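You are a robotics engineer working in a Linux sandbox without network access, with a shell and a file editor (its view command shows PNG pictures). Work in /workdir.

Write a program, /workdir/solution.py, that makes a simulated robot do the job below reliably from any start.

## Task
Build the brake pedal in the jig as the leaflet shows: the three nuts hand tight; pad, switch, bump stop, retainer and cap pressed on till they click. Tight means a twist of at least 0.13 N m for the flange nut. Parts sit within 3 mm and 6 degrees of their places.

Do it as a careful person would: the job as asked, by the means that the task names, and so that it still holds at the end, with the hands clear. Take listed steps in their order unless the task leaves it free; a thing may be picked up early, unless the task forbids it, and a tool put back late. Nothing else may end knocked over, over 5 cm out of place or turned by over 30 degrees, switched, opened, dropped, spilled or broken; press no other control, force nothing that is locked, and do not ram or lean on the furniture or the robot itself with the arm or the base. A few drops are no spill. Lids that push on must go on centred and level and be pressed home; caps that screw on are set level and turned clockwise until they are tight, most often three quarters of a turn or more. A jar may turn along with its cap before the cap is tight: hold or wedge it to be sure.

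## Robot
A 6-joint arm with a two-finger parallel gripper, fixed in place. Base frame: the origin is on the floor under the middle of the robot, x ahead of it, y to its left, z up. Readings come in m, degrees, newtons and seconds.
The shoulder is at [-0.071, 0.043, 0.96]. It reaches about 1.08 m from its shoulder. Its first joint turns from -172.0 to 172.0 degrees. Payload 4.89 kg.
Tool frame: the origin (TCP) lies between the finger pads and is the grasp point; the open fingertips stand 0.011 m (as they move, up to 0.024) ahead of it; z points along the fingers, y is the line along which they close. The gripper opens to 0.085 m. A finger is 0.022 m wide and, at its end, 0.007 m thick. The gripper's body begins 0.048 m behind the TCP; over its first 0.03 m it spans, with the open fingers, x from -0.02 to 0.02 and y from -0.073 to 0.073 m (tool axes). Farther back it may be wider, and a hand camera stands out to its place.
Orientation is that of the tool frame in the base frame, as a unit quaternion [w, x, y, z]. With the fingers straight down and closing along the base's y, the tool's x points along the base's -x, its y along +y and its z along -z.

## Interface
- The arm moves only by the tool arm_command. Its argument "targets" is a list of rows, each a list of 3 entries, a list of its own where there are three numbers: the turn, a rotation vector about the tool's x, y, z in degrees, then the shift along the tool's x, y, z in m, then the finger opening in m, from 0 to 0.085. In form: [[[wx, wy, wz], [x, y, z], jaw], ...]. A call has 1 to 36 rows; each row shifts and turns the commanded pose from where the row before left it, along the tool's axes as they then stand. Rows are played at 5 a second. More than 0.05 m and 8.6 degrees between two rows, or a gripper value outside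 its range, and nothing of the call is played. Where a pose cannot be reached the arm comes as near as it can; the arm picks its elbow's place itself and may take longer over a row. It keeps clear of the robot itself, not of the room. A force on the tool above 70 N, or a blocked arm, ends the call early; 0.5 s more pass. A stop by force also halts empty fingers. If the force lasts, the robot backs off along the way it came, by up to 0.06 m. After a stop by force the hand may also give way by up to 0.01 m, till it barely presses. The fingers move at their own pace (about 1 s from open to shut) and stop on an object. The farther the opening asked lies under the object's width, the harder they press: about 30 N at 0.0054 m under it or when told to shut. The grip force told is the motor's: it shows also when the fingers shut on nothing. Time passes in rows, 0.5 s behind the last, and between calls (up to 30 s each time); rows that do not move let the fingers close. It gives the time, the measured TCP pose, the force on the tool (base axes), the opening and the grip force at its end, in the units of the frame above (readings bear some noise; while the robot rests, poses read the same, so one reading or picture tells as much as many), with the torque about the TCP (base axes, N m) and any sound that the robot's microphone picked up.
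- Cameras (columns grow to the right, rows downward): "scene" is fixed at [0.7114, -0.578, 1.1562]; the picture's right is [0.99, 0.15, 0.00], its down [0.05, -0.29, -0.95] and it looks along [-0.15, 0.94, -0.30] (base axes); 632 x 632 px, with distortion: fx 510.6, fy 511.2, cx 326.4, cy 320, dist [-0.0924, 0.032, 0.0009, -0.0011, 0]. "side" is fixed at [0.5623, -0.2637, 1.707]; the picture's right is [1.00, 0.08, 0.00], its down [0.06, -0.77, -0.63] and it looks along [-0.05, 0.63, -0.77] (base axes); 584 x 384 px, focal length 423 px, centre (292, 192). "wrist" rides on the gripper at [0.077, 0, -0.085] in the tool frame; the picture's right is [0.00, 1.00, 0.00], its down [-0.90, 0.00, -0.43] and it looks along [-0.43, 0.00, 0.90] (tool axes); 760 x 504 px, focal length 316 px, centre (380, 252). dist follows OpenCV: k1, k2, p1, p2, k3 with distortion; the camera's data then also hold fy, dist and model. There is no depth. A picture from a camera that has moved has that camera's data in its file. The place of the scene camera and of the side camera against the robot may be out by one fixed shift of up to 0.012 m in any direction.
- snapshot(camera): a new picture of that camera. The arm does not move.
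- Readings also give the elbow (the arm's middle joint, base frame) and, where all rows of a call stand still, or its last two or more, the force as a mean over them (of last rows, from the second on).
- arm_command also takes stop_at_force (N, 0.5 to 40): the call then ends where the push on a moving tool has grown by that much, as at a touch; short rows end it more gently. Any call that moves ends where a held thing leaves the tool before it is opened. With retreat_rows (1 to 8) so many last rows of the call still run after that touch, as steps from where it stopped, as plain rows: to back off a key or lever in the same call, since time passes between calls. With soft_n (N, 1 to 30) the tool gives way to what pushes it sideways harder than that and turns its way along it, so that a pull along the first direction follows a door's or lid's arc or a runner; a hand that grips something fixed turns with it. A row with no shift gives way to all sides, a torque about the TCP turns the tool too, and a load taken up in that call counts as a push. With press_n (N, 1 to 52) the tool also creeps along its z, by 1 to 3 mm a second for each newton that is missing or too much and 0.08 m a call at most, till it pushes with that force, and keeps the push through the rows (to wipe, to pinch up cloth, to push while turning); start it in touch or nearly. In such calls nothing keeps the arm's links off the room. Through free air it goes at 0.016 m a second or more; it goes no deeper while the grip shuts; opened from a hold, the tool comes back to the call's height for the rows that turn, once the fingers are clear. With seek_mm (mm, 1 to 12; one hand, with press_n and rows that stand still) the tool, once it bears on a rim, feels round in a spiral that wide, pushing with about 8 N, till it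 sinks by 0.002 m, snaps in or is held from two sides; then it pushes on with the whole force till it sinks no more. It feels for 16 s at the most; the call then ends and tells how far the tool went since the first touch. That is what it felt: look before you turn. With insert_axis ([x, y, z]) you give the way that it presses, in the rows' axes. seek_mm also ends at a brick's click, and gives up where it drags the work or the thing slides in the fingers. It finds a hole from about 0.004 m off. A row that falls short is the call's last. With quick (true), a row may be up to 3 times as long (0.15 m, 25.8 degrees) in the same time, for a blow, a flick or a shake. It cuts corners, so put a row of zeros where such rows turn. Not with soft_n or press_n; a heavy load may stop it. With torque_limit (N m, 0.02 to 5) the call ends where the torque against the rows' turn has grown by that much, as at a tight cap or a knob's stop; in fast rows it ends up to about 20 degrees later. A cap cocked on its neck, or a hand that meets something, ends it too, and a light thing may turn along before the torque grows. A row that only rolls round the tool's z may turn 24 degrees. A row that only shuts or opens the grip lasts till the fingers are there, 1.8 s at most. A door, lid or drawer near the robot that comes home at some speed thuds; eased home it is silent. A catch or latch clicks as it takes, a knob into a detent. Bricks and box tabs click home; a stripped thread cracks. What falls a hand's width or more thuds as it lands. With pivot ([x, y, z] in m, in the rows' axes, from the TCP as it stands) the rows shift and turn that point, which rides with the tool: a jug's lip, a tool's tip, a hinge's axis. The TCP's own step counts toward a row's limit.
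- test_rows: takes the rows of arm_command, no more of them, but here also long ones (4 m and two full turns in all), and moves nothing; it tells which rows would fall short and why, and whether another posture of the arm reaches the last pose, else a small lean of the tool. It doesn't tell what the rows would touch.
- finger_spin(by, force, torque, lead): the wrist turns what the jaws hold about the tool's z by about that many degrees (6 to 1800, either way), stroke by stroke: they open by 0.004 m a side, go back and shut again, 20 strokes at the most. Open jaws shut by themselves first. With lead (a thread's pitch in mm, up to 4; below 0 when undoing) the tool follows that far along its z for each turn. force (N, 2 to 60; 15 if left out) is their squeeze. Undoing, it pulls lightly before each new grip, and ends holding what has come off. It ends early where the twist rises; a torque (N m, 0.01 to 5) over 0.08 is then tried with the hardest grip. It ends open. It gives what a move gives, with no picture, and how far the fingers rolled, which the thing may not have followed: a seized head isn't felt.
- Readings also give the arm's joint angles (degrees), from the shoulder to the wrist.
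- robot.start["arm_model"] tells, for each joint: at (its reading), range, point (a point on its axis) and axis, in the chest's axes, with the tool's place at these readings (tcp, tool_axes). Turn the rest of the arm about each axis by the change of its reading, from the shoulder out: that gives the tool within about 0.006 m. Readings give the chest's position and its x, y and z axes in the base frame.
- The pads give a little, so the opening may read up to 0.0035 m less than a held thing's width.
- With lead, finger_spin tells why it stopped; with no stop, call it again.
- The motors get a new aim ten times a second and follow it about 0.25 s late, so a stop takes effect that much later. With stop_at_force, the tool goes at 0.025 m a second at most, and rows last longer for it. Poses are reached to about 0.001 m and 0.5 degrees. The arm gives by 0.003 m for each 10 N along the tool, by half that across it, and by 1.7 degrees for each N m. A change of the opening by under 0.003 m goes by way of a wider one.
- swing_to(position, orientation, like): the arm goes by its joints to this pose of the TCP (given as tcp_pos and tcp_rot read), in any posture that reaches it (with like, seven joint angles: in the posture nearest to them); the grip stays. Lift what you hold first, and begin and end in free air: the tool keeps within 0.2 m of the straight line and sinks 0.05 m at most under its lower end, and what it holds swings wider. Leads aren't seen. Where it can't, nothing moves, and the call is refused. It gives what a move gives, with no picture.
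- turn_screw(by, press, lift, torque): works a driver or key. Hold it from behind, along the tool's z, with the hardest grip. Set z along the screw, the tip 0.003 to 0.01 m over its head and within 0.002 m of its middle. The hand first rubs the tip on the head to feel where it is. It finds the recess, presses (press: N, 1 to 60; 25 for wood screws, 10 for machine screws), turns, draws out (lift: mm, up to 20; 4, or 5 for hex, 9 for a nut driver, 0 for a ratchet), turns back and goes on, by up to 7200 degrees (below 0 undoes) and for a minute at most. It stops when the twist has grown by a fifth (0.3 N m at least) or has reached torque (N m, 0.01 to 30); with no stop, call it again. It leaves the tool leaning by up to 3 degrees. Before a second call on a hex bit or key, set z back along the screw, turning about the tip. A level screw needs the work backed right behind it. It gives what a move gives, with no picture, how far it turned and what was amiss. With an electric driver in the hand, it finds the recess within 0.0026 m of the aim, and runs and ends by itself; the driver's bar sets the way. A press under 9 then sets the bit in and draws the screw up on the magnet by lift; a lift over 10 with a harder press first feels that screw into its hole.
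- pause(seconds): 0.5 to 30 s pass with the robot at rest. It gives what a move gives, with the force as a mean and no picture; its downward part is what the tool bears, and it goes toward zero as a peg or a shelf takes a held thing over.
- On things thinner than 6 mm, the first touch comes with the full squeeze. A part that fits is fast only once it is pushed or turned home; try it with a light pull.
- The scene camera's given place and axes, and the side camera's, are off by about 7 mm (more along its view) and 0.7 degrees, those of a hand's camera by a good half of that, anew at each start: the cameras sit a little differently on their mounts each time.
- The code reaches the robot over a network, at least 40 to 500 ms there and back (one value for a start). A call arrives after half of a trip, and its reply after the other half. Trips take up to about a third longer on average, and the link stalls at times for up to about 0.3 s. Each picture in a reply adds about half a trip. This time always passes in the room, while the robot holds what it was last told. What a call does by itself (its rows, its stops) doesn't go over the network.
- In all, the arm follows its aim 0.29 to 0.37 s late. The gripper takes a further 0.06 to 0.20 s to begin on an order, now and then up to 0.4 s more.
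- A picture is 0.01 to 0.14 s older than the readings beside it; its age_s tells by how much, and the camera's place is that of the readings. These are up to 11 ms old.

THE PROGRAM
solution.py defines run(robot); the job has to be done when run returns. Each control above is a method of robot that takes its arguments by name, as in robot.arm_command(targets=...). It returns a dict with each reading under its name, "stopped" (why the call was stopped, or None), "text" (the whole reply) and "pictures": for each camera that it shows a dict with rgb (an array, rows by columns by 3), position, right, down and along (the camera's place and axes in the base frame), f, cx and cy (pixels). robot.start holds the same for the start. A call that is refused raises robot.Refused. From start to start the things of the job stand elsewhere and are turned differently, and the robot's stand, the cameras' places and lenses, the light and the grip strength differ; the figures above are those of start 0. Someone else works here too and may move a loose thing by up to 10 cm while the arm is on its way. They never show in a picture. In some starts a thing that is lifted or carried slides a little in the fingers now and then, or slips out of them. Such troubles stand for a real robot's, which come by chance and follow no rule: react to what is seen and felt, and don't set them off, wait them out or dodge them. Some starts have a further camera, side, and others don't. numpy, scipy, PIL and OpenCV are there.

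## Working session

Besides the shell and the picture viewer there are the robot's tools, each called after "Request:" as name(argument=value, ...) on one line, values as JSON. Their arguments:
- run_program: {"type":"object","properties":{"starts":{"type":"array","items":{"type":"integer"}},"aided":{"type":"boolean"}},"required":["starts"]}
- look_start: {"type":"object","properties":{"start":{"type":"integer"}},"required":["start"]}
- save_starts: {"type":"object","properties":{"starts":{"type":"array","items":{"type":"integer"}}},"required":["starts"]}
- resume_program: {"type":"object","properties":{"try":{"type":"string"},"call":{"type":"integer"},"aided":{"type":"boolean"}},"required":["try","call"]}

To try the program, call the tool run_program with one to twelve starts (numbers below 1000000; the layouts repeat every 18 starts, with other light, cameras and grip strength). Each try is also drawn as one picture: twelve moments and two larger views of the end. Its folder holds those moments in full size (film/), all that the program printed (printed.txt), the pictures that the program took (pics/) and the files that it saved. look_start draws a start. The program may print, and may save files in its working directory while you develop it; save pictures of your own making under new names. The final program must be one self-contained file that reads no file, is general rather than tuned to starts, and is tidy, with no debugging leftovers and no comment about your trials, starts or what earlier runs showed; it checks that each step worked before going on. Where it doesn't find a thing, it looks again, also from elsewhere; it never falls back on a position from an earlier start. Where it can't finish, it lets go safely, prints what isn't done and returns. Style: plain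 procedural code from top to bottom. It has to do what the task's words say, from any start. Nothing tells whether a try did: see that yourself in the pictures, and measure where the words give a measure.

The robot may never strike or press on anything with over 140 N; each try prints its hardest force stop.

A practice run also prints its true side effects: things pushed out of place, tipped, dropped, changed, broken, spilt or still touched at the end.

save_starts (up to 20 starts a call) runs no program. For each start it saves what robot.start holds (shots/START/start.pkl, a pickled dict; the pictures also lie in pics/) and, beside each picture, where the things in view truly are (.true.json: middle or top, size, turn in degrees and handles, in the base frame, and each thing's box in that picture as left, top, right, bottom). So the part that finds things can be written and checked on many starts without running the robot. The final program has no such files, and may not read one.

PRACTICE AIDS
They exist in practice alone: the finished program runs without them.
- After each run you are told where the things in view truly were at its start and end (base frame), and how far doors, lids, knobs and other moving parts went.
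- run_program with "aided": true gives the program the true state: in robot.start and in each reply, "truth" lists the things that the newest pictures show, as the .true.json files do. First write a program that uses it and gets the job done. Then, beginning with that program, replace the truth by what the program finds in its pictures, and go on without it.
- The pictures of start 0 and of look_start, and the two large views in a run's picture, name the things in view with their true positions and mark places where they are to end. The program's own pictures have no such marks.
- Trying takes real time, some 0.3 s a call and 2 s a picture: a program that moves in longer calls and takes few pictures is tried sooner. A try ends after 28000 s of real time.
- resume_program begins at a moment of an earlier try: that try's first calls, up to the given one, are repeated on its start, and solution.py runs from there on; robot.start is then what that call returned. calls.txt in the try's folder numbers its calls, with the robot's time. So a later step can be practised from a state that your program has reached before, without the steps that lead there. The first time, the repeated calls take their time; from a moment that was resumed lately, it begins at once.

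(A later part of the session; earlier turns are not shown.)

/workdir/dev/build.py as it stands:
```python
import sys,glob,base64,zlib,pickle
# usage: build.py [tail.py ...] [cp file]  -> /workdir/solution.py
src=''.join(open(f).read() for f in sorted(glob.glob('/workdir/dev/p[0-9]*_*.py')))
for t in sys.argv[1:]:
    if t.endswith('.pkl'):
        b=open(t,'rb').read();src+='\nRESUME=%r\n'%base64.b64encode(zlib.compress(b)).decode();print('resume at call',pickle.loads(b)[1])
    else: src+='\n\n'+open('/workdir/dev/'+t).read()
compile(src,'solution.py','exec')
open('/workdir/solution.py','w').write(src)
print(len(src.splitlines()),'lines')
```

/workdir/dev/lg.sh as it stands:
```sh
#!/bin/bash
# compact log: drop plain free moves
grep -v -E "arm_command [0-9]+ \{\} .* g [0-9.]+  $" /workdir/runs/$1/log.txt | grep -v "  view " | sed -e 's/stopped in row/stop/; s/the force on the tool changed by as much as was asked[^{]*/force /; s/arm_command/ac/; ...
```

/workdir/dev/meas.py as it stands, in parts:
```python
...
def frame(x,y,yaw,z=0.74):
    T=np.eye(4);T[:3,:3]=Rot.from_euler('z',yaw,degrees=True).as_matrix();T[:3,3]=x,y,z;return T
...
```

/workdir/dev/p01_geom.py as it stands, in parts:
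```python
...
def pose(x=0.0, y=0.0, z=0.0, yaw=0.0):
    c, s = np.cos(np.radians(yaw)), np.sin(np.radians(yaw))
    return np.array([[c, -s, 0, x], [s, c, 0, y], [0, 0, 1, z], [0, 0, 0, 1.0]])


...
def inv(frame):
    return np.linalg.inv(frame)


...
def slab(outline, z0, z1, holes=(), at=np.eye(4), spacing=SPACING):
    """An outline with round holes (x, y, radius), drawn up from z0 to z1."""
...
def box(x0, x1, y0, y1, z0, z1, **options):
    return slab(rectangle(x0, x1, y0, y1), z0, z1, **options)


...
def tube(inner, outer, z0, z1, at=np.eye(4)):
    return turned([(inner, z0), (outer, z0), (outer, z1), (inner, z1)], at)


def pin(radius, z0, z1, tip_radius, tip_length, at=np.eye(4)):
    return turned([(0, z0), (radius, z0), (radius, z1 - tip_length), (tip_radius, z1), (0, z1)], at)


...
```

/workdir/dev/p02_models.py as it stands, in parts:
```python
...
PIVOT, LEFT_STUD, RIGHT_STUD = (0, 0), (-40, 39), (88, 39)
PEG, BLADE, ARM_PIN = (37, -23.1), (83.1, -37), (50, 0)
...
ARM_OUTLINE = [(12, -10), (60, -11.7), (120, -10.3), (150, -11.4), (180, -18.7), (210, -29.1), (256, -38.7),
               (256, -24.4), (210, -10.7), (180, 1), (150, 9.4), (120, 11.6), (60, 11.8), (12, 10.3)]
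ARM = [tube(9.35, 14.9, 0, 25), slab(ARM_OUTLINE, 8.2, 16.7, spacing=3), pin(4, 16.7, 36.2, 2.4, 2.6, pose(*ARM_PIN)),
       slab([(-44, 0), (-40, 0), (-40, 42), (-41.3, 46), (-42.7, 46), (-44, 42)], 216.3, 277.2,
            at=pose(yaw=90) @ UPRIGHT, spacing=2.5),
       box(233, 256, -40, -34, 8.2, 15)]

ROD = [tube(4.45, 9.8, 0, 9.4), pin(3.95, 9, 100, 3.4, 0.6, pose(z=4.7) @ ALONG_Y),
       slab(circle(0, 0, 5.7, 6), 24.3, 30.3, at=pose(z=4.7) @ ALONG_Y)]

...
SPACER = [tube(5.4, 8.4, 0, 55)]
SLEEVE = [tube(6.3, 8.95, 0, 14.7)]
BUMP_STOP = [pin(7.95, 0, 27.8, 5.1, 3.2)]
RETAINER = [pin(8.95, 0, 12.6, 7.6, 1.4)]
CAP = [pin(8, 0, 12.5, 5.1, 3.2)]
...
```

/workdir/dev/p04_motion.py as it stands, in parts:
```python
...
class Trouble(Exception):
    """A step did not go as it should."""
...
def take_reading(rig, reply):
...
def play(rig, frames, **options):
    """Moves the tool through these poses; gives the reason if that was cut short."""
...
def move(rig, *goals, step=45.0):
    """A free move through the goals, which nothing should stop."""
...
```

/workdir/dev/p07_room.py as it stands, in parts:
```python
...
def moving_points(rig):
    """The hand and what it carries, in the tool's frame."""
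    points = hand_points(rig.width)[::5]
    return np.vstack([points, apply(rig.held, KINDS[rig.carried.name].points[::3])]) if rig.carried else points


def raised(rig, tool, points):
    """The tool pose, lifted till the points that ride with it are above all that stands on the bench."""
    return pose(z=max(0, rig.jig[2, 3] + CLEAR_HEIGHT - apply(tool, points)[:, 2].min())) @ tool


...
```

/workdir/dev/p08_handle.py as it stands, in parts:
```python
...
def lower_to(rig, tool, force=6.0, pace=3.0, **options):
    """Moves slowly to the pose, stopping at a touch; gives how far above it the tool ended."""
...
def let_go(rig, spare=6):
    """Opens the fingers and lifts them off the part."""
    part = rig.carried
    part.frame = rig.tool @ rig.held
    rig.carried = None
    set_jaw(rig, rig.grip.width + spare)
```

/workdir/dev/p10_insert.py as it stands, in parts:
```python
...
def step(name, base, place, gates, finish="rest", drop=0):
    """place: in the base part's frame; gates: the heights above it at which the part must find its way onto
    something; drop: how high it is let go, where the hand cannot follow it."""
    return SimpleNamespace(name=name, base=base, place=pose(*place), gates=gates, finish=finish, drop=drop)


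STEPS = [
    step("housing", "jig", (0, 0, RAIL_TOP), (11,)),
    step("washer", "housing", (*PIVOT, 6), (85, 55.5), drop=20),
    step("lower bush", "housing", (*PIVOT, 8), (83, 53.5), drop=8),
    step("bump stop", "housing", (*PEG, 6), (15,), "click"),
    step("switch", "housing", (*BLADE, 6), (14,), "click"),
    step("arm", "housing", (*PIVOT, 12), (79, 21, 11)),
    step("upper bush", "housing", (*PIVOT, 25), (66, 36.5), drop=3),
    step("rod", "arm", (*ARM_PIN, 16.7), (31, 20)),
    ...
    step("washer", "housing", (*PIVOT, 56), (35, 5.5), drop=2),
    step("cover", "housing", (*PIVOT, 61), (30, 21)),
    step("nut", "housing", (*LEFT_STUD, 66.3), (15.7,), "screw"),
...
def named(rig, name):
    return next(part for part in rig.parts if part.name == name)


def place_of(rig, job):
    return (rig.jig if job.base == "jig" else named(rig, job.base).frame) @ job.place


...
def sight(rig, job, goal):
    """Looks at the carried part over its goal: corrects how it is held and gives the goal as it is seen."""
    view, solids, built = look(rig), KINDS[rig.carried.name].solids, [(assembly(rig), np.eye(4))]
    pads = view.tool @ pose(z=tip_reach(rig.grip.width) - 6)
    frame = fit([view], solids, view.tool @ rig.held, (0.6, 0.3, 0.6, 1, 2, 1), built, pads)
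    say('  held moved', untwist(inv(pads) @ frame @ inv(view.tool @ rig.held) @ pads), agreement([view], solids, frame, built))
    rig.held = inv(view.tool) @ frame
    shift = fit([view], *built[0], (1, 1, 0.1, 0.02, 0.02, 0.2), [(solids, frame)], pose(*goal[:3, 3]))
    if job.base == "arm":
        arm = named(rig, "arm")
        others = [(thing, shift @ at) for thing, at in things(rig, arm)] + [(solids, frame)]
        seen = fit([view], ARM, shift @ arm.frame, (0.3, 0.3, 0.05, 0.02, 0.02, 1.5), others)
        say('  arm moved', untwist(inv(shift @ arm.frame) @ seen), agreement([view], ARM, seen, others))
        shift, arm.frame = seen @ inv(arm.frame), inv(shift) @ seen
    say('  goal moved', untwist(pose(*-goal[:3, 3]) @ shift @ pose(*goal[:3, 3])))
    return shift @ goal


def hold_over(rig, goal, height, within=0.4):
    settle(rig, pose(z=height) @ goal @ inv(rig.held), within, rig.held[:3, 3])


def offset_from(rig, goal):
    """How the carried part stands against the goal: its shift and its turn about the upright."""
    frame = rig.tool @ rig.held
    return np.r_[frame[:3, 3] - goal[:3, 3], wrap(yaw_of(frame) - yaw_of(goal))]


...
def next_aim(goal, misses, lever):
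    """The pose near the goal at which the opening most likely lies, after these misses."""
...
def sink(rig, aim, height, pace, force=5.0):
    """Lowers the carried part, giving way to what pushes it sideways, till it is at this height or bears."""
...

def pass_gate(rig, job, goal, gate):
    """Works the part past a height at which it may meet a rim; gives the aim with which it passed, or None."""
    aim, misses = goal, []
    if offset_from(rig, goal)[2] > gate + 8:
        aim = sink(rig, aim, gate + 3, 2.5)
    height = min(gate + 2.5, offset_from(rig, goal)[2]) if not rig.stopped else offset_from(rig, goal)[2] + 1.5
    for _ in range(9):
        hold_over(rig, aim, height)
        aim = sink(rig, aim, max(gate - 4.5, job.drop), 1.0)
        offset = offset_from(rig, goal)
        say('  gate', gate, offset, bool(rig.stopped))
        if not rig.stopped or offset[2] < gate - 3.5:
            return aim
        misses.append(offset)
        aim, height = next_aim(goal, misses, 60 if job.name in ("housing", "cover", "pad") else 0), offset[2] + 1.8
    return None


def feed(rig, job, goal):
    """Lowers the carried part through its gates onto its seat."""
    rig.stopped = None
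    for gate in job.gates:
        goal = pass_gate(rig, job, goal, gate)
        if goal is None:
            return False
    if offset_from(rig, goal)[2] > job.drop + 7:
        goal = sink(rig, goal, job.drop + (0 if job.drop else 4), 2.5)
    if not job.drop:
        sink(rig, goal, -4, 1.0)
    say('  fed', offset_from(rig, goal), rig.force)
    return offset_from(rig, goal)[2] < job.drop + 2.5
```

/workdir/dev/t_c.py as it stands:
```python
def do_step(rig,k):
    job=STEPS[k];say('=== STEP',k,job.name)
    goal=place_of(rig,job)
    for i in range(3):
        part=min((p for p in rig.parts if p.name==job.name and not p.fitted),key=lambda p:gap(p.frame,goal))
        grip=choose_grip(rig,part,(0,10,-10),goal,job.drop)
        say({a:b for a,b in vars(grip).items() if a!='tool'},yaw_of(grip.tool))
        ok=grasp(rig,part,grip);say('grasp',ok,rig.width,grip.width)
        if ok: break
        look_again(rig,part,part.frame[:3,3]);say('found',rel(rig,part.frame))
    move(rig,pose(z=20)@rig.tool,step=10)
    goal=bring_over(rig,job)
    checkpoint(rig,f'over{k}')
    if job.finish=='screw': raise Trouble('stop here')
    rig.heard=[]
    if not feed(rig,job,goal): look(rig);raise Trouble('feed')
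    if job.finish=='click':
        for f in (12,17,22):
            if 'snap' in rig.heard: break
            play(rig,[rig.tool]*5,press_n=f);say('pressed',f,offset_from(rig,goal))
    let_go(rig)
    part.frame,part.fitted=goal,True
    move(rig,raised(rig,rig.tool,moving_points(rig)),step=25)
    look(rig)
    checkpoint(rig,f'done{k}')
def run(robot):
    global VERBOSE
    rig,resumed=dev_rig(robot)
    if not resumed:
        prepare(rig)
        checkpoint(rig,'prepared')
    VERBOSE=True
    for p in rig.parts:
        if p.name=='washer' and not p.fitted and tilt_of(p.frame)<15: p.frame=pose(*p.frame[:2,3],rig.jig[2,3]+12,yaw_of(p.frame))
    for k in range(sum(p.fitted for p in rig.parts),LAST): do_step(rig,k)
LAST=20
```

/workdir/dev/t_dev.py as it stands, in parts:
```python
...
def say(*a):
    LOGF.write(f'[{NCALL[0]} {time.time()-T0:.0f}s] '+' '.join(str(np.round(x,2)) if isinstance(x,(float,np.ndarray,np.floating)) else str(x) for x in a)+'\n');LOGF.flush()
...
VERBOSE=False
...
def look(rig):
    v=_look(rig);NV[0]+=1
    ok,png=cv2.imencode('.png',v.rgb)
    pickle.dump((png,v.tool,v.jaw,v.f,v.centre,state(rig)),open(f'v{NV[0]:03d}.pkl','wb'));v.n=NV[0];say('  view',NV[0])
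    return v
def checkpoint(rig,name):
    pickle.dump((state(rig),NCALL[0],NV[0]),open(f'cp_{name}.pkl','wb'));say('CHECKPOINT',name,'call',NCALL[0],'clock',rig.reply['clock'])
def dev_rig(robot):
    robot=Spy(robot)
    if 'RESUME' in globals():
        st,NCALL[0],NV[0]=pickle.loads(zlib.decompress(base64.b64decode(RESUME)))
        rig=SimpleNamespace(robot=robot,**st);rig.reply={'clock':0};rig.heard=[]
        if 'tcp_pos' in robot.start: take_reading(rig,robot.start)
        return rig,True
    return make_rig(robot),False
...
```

View /workdir/m.png

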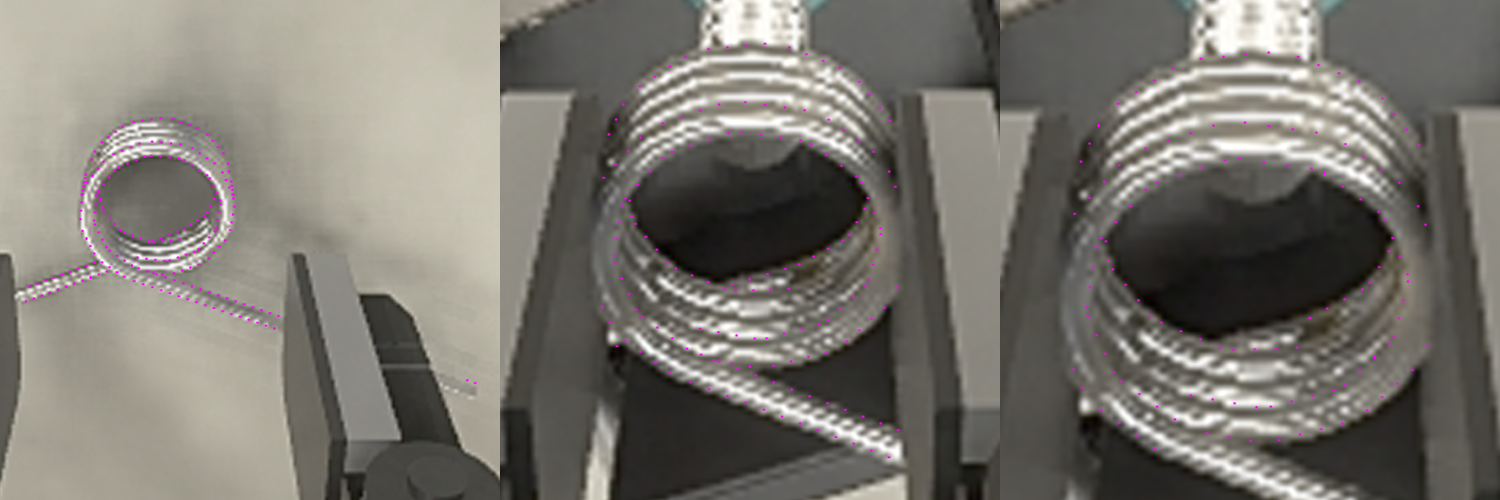

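```bash
cd /workdir/dev; export OMP_NUM_THREADS=1; python - <<'E'
s=open('p02_models.py').read()
for a,b in [("tube(9.35, 14.9, 0, 25), slab(ARM_OUTLINE, 8.2, 16.7, spacing=3), pin(4, 16.7, 36.2,","tube(9.35, 14.9, 0, 25.7), slab(ARM_OUTLINE, 8.8, 17, spacing=3), pin(4, 17, 36.8,"),
 ("box(233, 256, -40, -34, 8.2, 15)","box(233, 256, -40, -34, 8.8, 15)"),
 ("tube(4.45, 9.8, 0, 9.4), pin(3.95, 9, 100, 3.4, 0.6, pose(z=4.7)","tube(4.45, 9.8, 0, 9.8), pin(3.95, 9, 100, 3.4, 0.6, pose(z=4.9)"),
 ("24.3, 30.3, at=pose(z=4.7)","24.3, 30.3, at=pose(z=4.9)"),
 ("tube(6.3, 8.95, 0, 14.7)","tube(6.3, 8.95, 0, 15)"),("pin(8.95, 0, 12.6, 7.6, 1.4)","pin(8.95, 0, 12.9, 7.6, 1.4)")]:
    assert a in s,a; s=s.replace(a,b)
open('p02_models.py','w').write(s)
s=open('p10_insert.py').read()
a=s.index('    step("upper bush"');b=s.index('    step("cover"')
s=s[:a]+'''    step("upper bush", "housing", (*PIVOT, 26), (65, 35.5), drop=2),
    step("rod", "arm", (*ARM_PIN, 17), (31, 20)),
    step("sleeve", "housing", (*PIVOT, 42), (49, 19.5)),
    step("retainer", "arm", (*ARM_PIN, 27), (10,), "click"),
    step("spacer", "housing", (*LEFT_STUD, 6), (76,)),
    step("spacer", "housing", (*RIGHT_STUD, 6), (76,)),
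    step("spring", "housing", (*PIVOT, 42, 1.0), (49, 15)),
    step("washer", "housing", (*PIVOT, 57), (34, 4.5), drop=2),
'''+s[b:]
s=s.replace("(0.6, 0.3, 0.6, 1, 2, 1), built, pads)","(1, 0.3, 0.6, 1, 2, 2), built, pads)")
open('p10_insert.py','w').write(s)
s=open('t_c.py').read()
s=s.replace("    VERBOSE=True\n","""    VERBOSE=True
    for k,job in enumerate(STEPS[:10]):
        if job.name in ('upper bush','rod','sleeve','retainer') and named(rig,job.name).fitted: named(rig,job.name).frame[2,3]=place_of(rig,job)[2,3]
""")
s=s.replace("    if job.finish=='screw': raise Trouble('stop here')\n","""    if job.finish=='screw':
        lower_to(rig,goal@inv(rig.held),5.0,1.0);say('nut at',offset_from(rig,goal));look(rig)
        checkpoint(rig,f'nut{k}')
        for i in range(3):
            r=take_reading(rig,rig.robot.finger_spin(by=1800,lead=1.5,torque=0.2));say(r['text'][:1500]);say('nut at',offset_from(rig,goal));look(rig)
        raise Trouble('stop')
""")
open('t_c.py','w').write(s)
E
python build.py t_dev.py t_c.py ../runs/021_start4/cp_done11.pkl
```

```text
resume at call 288
1424 lines
```

Request:
resume_program(try="021_start4", call=288, aided=true)

```text
start 4: the program crashed; ended at 697 s after 64 calls; force stops 0; side effects: bp spring is still touched; picture: runs/023_start4/film.png
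truly, at the start (base frame, m): pedal housing middle [0.347, 0.691, 0.786], turned -172.0 degrees; bare pedal arm middle [0.327, 0.377, 0.763], turned -37.0 degrees; thrust washer middle [0.506, 0.159, 0.753], turned -43.0 degrees; flanged bush middle [0.613, 0.032, 0.748], turned 121.0 degrees; spacer tube middle [0.507, 0.063, 0.768], turned 125.0 degrees; thrust washer middle [0.542, 0.116, 0.753], turned -31.0 degrees; flanged bush middle [0.589, 0.171, 0.748], turned -75.0 degrees; spacer tube middle [0.638, 0.066, 0.768], turned -60.0 degrees; push rod middle [0.074, 0.56, 0.745], turned -134.0 degrees; spring sleeve middle [0.594, 0.247, 0.748], turned -72.0 degrees; return spring middle [0.796, 0.176, 0.747], turned -146.0 degrees; housing cover middle [0.09, 0.663, 0.751], turned -53.0 degrees; ribbed pad middle [0.625, 0.292, 0.765], turned 137.0 degrees; rod retainer middle [0.526, 0.2, 0.746], turned -79.0 degrees; bump stop middle [0.617, 0.218, 0.754], turned -135.0 degrees; stop lamp switch middle [0.675, 0.347, 0.755], turned 80.0 degrees
truly, at the end (base frame, m): pedal housing middle [0.376, 0.504, 0.808], turned -45.0 degrees; bare pedal arm middle [0.436, 0.414, 0.797], turned -44.0 degrees; spacer tube middle [0.353, 0.572, 0.796], turned 170.0 degrees; thrust washer middle [0.542, 0.116, 0.753], turned -31.0 degrees; flanged bush middle [0.353, 0.516, 0.796], turned -29.0 degrees; spacer tube middle [0.443, 0.481, 0.796], turned -15.0 degrees; push rod middle [0.421, 0.513, 0.796], turned -45.0 degrees; spring sleeve middle [0.354, 0.516, 0.812], turned -35.0 degrees; return spring middle [0.376, 0.521, 0.826], turned -45.0 degrees; housing cover middle [0.09, 0.663, 0.751], turned -53.0 degrees; ribbed pad middle [0.625, 0.292, 0.765],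 turned 137.0 degrees; rod retainer middle [0.389, 0.481, 0.808], turned -71.0 degrees; bump stop middle [0.363, 0.473, 0.782], turned -68.0 degrees; stop lamp switch middle [0.386, 0.431, 0.783], turned -45.0 degrees; shaft cap middle [0.372, 0.207, 0.746], turned -153.0 degrees; flange nut middle [0.687, 0.195, 0.746], turned 99.0 degrees
Traceback (most recent call last):
  File "solution.py", line 1421, in run
    for k in range(sum(p.fitted for p in rig.parts),LAST): do_step(rig,k)
                                                           ~~~~~~~^^^^^^^
  File "solution.py", line 1400, in do_step
    if not feed(rig,job,goal): look(rig);raise Trouble('feed')
                                         ^^^^^^^^^^^^^^^^^^^^^
<run_path>.Trouble: feed
```

```bash
cd /workdir/dev; ./lg.sh 023_start4 200 | tail -42; ls ../runs/023_start4
```

```text
[288 236s] === STEP 12 spring
[288 236s] {'width': 23, 'lean': 0, 'rank': 0, 'opening': 35, 'margin': (4.739665128681592)} -112.0
[295 249s]   > ac 11 {'stop_at_force': 6.0} p [794.2 197.9 767.5] F [-0.4, -0.6, -0.3] T [0.02, -0.03, 0.0] w 34.7 g 0.0  
[297 252s]   > ac 1 {} p [793.7 199.  766.9] F [0.0, -0.5, -0.7] T [-0.01, -0.03, -0.02] w 22.8 g 38.2  {'mean force': [-0.22, 0.14, 0.27]}
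[297 252s] grasp True 22.8 23
[298 254s] placing 2.37 [ 0.02 -0.31 41.97  0.    0.    1.04]
[301 266s]   held moved [ 0.14 -0.07 -0.1  -0.32 -0.4   2.19] (0.6965728765904731, 152)
[301 267s]   goal moved [ 0.08 -0.27  0.04 -0.01  0.   -0.04]
[301 267s] CHECKPOINT over12 call 301 clock 627.1
[302 269s]   > ac 3 {'stop_at_force': 5.0} p [353.4 515.7 882.4] F [-0.7, 1.1, -0.2] T [-0.02, -0.01, -0.01] w 22.8 g 37.9  
[303 271s]   > ac 8 {'stop_at_force': 5.0} p [353.4 515.9 876.4] F [-0.3, 0.9, -0.3] T [0.0, 0.01, -0.01] w 22.8 g 37.7  
[303 271s]   gate 49 [ 0.17  0.06 45.59  0.18] False
[304 274s]   > ac 12 {'stop_at_force': 5.0} p [353.1 514.5 847.7] F [-0.2, -0.1, 0.3] T [-0.02, 0.02, 0.02] w 22.8 g 37.8  
[311 286s]   > ac 7 {'stop_at_force': 5.0} p [353.  516.  845.9] F [-0.1, 0.1, 0.3] T [0.03, -0.02, 0.01] w 22.8 g 38.2 stop 7: force 
[311 286s]   gate 15 [-0.28  0.15 15.09 -0.3 ] True
[318 300s]   > ac 6 {'stop_at_force': 5.0} p [353.4 515.3 846.2] F [-0.1, 0.1, 0.6] T [0.02, -0.02, -0.02] w 22.8 g 37.6 stop 6: force 
[318 300s]   gate 15 [ 0.11 -0.5  15.39 -0.3 ] True
[325 317s]   > ac 7 {'stop_at_force': 5.0} p [354.  516.1 845.9] F [0.8, 0.0, 0.4] T [0.02, 0.0, -0.04] w 22.8 g 37.6 stop 7: force 
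[325 317s]   gate 15 [ 0.7   0.35 15.09  0.17] True
[332 332s]   > ac 7 {'stop_at_force': 5.0} p [352.7 516.7 846.1] F [0.6, 0.0, 1.2] T [0.0, -0.04, 0.0] w 22.8 g 37.9 stop 5: force 
[332 332s]   gate 15 [-0.53  0.86 15.29  0.18] True
[338 345s]   > ac 7 {'stop_at_force': 5.0} p [352.  514.8 846.1] F [-0.3, -0.6, 1.3] T [0.0, 0.01, -0.04] w 22.8 g 38.1 stop 7: force 
[338 345s]   gate 15 [-1.19 -0.97 15.29  0.17] True
[344 360s]   > ac 7 {'stop_at_force': 5.0} p [353.6 515.6 846.1] F [-0.4, 0.5, 1.7] T [0.05, 0.02, 0.02] w 22.8 g 37.8 stop 7: force 
[344 360s]   gate 15 [ 0.41 -0.17 15.29  0.17] True
[347 370s]   > ac 7 {'stop_at_force': 5.0} p [351.8 515.9 846.1] F [0.6, 0.5, 0.7] T [0.01, -0.03, 0.02] w 22.8 g 38.0 stop 7: force 
[347 370s]   gate 15 [-1.39  0.13 15.29  0.17] True
[349 378s]   > ac 7 {'stop_at_force': 5.0} p [353.8 516.7 846.2] F [0.0, 0.2, 1.3] T [-0.04, -0.01, 0.02] w 22.8 g 38.0 stop 7: force 
[349 378s]   gate 15 [ 0.61  0.92 15.39 -0.41] True
[351 388s]   > ac 7 {'stop_at_force': 5.0} p [353.3 514.3 846.2] F [-0.1, 0.6, -0.1] T [0.01, 0.0, -0.01] w 22.8 g 37.8 stop 7: force 
[351 388s]   gate 15 [ 0.11 -1.48 15.39 -0.19] True
calls.txt
cp_over12.pkl
film
film.png
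log.txt
pics
printed.txt
solution.py
v065.pkl
v066.pkl
v067.pkl
```

```bash
cd /workdir/dev; export OMP_NUM_THREADS=1; cat zoom.py | head -20; python zoom.py 023_start4 250 230 510 470 3 66 67; ls ../runs/003_start4/pics ../runs/023_start4/film
```

```text
# zoom.py run x0 y0 x1 y1 scale n[o] ...
from lib import *
x0,y0,x1,y1,s=map(float,sys.argv[2:7]);ims=[]
for a in sys.argv[7:]:
    v,rig=ldv(sys.argv[1],int(a.rstrip('o')))
    im=cv2.warpAffine(np.clip(v.image*0.5+v.rgb*0.5,0,255).astype(np.uint8),np.array([[s,0,-x0*s],[0,s,-y0*s]]),(int((x1-x0)*s),int((y1-y0)*s)),flags=cv2.INTER_CUBIC)
    if a.endswith('o'):
        th=things(rig)+([(KINDS[rig.carried.name].solids,v.tool@rig.held)] if rig.carried else [])
        for so,T in th:
            for q in (seen_edges(v,so,T,th)[1]-[x0,y0])*s: cv2.circle(im,tuple(np.round(q*8).astype(int)),6,(255,0,255) if so is not th[-1][0] else (0,255,0),-1,cv2.LINE_AA,3)
    ims.append(im)
mont(ims,2)
../runs/003_start4/pics:
000_scene.json
000_scene.png
000_side.json
000_side.png
000_wrist.json
000_wrist.png
002_wrist.json
002_wrist.png
004_wrist.json
004_wrist.png
007_wrist.json
007_wrist.png
009_wrist.json
009_wrist.png
011_wrist.json
011_wrist.png
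014_wrist.json
014_wrist.png
016_wrist.json
016_wrist.png
018_wrist.json
018_wrist.png
021_wrist.json
021_wrist.png
023_wrist.json
023_wrist.png

../runs/023_start4/film:
00_381s.png
01_401s.png
02_429s.png
03_452s.png
04_476s.png
05_501s.png
06_557s.png
07_588s.png
08_619s.png
09_653s.png
10_687s.png
11_697s.png
```

View /workdir/m.png

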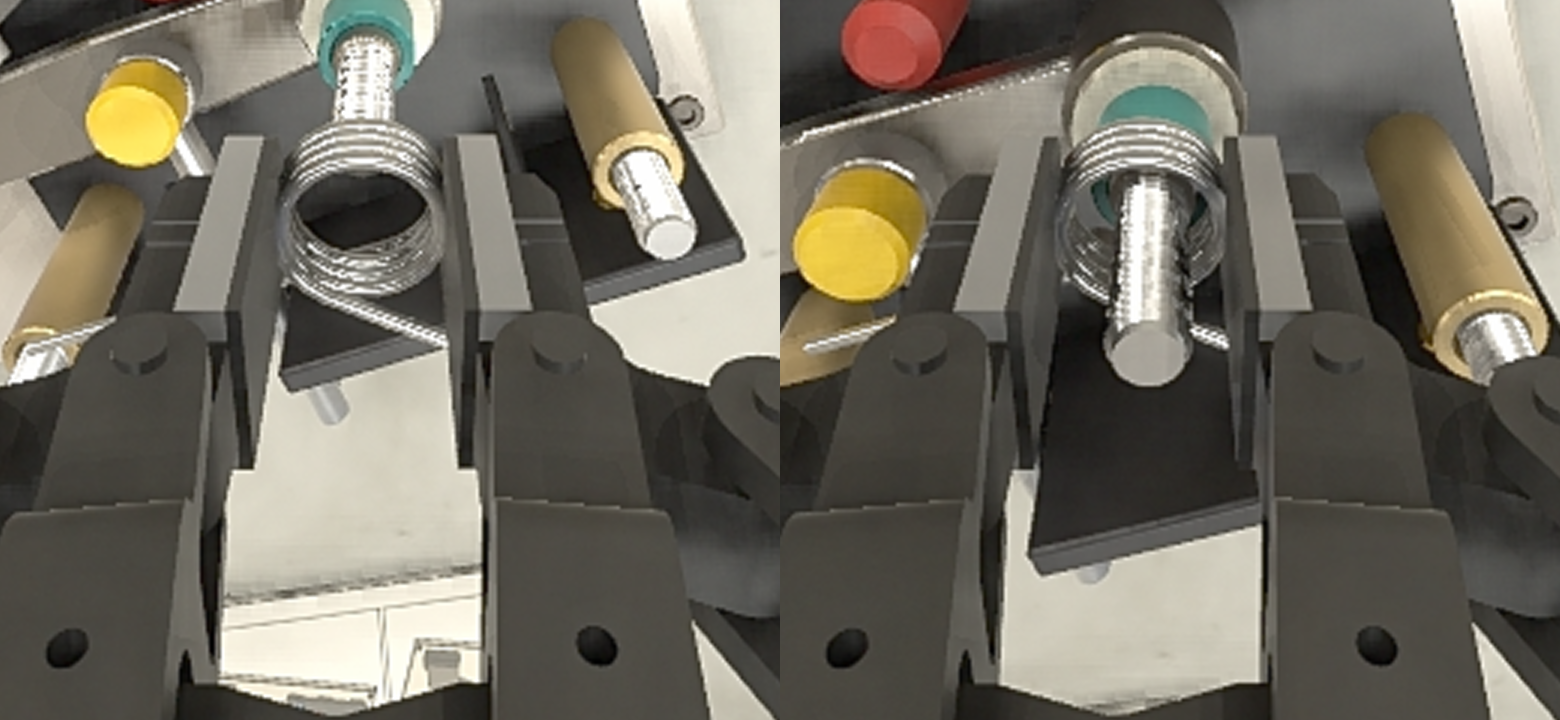

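```bash
cd /workdir/dev; cat > t_d.py <<'E'
def run(robot):
    global VERBOSE
    rig,resumed=dev_rig(robot);VERBOSE=True
    job=STEPS[12];goal=pose(0.08,-0.27)@place_of(rig,job)
    rig.stopped=None
    pass_gate(rig,job,goal,49);sink(rig,goal,18,2.5)
    for d in ((1.2,0),(-1.2,0),(0,1.2),(0,-1.2)):
        aim=pose(*d)@goal
        hold_over(rig,aim,17)
        play(rig,[rig.tool]*6,press_n=8)
        r=rig.reply;F=np.array(r.get('mean force',r['wrist_force']));T=np.array(r['ft_torque'])
        say('OFF',offset_from(rig,goal),'F',F,'T',T)
        for i in range(2):
            r=take_reading(rig,rig.robot.pause(seconds=0.5));say(r['text'][:600] if d[0]>0 and i==0 else '')
        move(rig,pose(z=2)@rig.tool)
    hold_over(rig,goal,16.5)
    play(rig,[rig.tool]*3,press_n=6,seek_mm=2);say(rig.reply['text'][:900]);say('OFF',offset_from(rig,goal))
    look(rig)
E
python build.py t_dev.py t_d.py ../runs/023_start4/cp_over12.pkl
```

```text
resume at call 301
1399 lines
```

Request:
resume_program(try="023_start4", call=301)

```text
start 4: the program ran to its end; ended at 681 s after 39 calls; force stops 0; side effects: bp spring is still touched; picture: runs/024_start4/film.png
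truly, at the start (base frame, m): pedal housing middle [0.347, 0.691, 0.786], turned -172.0 degrees; bare pedal arm middle [0.327, 0.377, 0.763], turned -37.0 degrees; thrust washer middle [0.506, 0.159, 0.753], turned -43.0 degrees; flanged bush middle [0.613, 0.032, 0.748], turned 121.0 degrees; spacer tube middle [0.507, 0.063, 0.768], turned 125.0 degrees; thrust washer middle [0.542, 0.116, 0.753], turned -31.0 degrees; flanged bush middle [0.589, 0.171, 0.748], turned -75.0 degrees; spacer tube middle [0.638, 0.066, 0.768], turned -60.0 degrees; push rod middle [0.074, 0.56, 0.745], turned -134.0 degrees; spring sleeve middle [0.594, 0.247, 0.748], turned -72.0 degrees; return spring middle [0.796, 0.176, 0.747], turned -146.0 degrees; housing cover middle [0.09, 0.663, 0.751], turned -53.0 degrees; ribbed pad middle [0.625, 0.292, 0.765], turned 137.0 degrees; rod retainer middle [0.526, 0.2, 0.746], turned -79.0 degrees; bump stop middle [0.617, 0.218, 0.754], turned -135.0 degrees; stop lamp switch middle [0.675, 0.347, 0.755], turned 80.0 degrees
truly, at the end (base frame, m): pedal housing middle [0.376, 0.504, 0.808], turned -45.0 degrees; bare pedal arm middle [0.436, 0.414, 0.797], turned -44.0 degrees; spacer tube middle [0.353, 0.572, 0.796], turned 170.0 degrees; thrust washer middle [0.542, 0.116, 0.753], turned -31.0 degrees; flanged bush middle [0.353, 0.516, 0.796], turned -30.0 degrees; spacer tube middle [0.443, 0.481, 0.796], turned -15.0 degrees; push rod middle [0.42, 0.513, 0.796], turned -45.0 degrees; spring sleeve middle [0.354, 0.516, 0.812], turned -46.0 degrees; return spring middle [0.377, 0.522, 0.811], turned -46.0 degrees; housing cover middle [0.09, 0.663, 0.751], turned -53.0 degrees; ribbed pad middle [0.625, 0.292, 0.765],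 turned 137.0 degrees; rod retainer middle [0.389, 0.481, 0.808], turned -71.0 degrees; bump stop middle [0.363, 0.473, 0.782], turned -68.0 degrees; stop lamp switch middle [0.386, 0.431, 0.783], turned -45.0 degrees; shaft cap middle [0.372, 0.207, 0.746], turned -153.0 degrees; flange nut middle [0.687, 0.195, 0.746], turned 99.0 degrees
```

```bash
cd /workdir/dev; ./lg.sh 024_start4 420 | tail -48
```

```text
tcp_pos: [0.3546, 0.5161, 0.8458]
tcp_rot: [-0.006, -0.227, 0.974, -0.003]
wrist_force: [-0.2, 0.3, 7.2]
mean force: [-0.53, -0.29, 6.77]
ft_torque: [0.03, 0.05, -0.01]
grip_width: 0.0229
grip_force: 37.5
joint angles: [47.2, 25.6, 0.0, 104.8, 129.6, 89.9, 20.9]
elbow: [0.1795, 0.1405, 1.3429]
chest position: [-0.0, -0.0002, 0.96]
chest axes: [[1.0, 0.0, 0.0001], [0.0, 1.0, 0.0001], [-0.0001, -0.0001, 1.0]]
[314 50s]   > pause 0 {'seconds': 0.5} p [354.8 516.  845.8] F [-0.7, -1.2, 6.2] T [0.04, 0.05, 0.0] w 22.9 g 37.5  {'mean force': [-0.06, -0.25, 6.9]}
[314 50s] 
[322 72s]   > ac 6 {'press_n': 8} p [352.6 515.6 845.6] F [-1.2, -2.0, 9.2] T [-0.02, -0.03, 0.04] w 22.9 g 37.6  {'mean force': [0.04, -0.85, 7.15]}
[322 72s] OFF [-0.45 -0.09 14.83 -0.33] F [ 0.04 -0.85  7.15] T [-0.02 -0.03  0.04]
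[323 77s]   > pause 0 {'seconds': 0.5} p [352.7 515.6 845.6] F [-1.1, -0.9, 9.0] T [0.01, -0.01, -0.01] w 22.9 g 38.0  {'mean force': [-1.08, -1.19, 9.18]}
[323 77s] 
[324 82s]   > pause 0 {'seconds': 0.5} p [352.7 515.6 845.6] F [-1.3, -1.4, 8.8] T [0.01, -0.09, 0.01] w 22.9 g 37.5  {'mean force': [-1.01, -1.45, 8.65]}
[324 82s] 
[329 96s]   > ac 6 {'press_n': 8} p [353.4 517.3 845.3] F [0.5, 0.4, 6.0] T [-0.08, 0.0, -0.01] w 22.9 g 37.2  {'mean force': [-0.12, -0.68, 5.94]}
[329 96s] OFF [ 0.26  1.54 14.53  0.25] F [-0.12 -0.68  5.94] T [-0.08  0.   -0.01]
[330 101s]   > pause 0 {'seconds': 0.5} p [353.4 517.3 845.3] F [0.4, -0.7, 6.7] T [-0.09, 0.02, -0.02] w 22.9 g 37.9  {'mean force': [0.44, -0.2, 6.53]}
[330 101s] 
[331 107s]   > pause 0 {'seconds': 0.5} p [353.4 517.4 845.3] F [0.8, 0.7, 6.3] T [-0.06, 0.01, 0.02] w 22.9 g 38.0  {'mean force': [0.43, -0.03, 6.42]}
[331 107s] 
[335 127s]   > ac 6 {'press_n': 8} p [353.4 514.6 839.3] F [2.0, 2.7, 4.0] T [-0.01, -0.14, 0.1] w 22.9 g 37.9  {'mean force': [0.68, 2.34, 2.53]}
[335 127s] OFF [ 0.36 -1.14  8.53  0.25] F [0.68 2.34 2.53] T [-0.01 -0.14  0.1 ]
[336 133s]   > pause 0 {'seconds': 0.5} p [353.4 514.6 839.1] F [2.3, 2.0, 5.1] T [-0.01, -0.11, 0.06] w 22.9 g 37.6  {'mean force': [1.7, 1.9, 3.74]}
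[336 133s] 
[337 138s]   > pause 0 {'seconds': 0.5} p [353.3 514.6 839. ] F [1.6, 2.2, 3.5] T [0.02, -0.17, 0.06] w 22.9 g 38.1  {'mean force': [1.86, 1.71, 3.43]}
[337 138s] 
[339 160s]   > ac 3 {'press_n': 6, 'seek_mm': 2} p [354.1 515.6 830.4] F [0.3, -0.9, 0.7] T [0.01, 0.01, 0.01] w 22.9 g 37.7 stop 3: it sank and bears again, or is held from two sides; the commanded pose i {'mean force': [1.2, 1.09, 3.94], 'the tool went since the first touch': [0.0008, 0.0009, -0.0082]}
[339 160s] clock: 680.9
tcp_pos: [0.3541, 0.5156, 0.8304]
tcp_rot: [-0.01, -0.218, 0.976, -0.005]
wrist_force: [0.3, -0.9, 0.7]
mean force: [1.2, 1.09, 3.94]
ft_torque: [0.01, 0.01, 0.01]
grip_width: 0.0229
grip_force: 37.7
joint angles: [47.2, 27.1, 0.0, 105.2, 131.0, 89.9, 22.0]
elbow: [0.1877, 0.1462, 1.3374]
joints allow a turn about the tool's z of: [150.0, -190.0]
the tool went since the first touch: [0.0008, 0.0009, -0.0082]
chest position: [0.0001, -0.0001, 0.96]
chest axes: [[1.0, 0.0, 0.0], [0.0, 1.0, 0.0], [0.0, 0.0, 1.0]]
stop 3: it sank and bears again, or is held from two sides; the commanded pose is now the measured one
[339 160s] OFF [ 0.68 -0.34 -0.37 -0.92]
```

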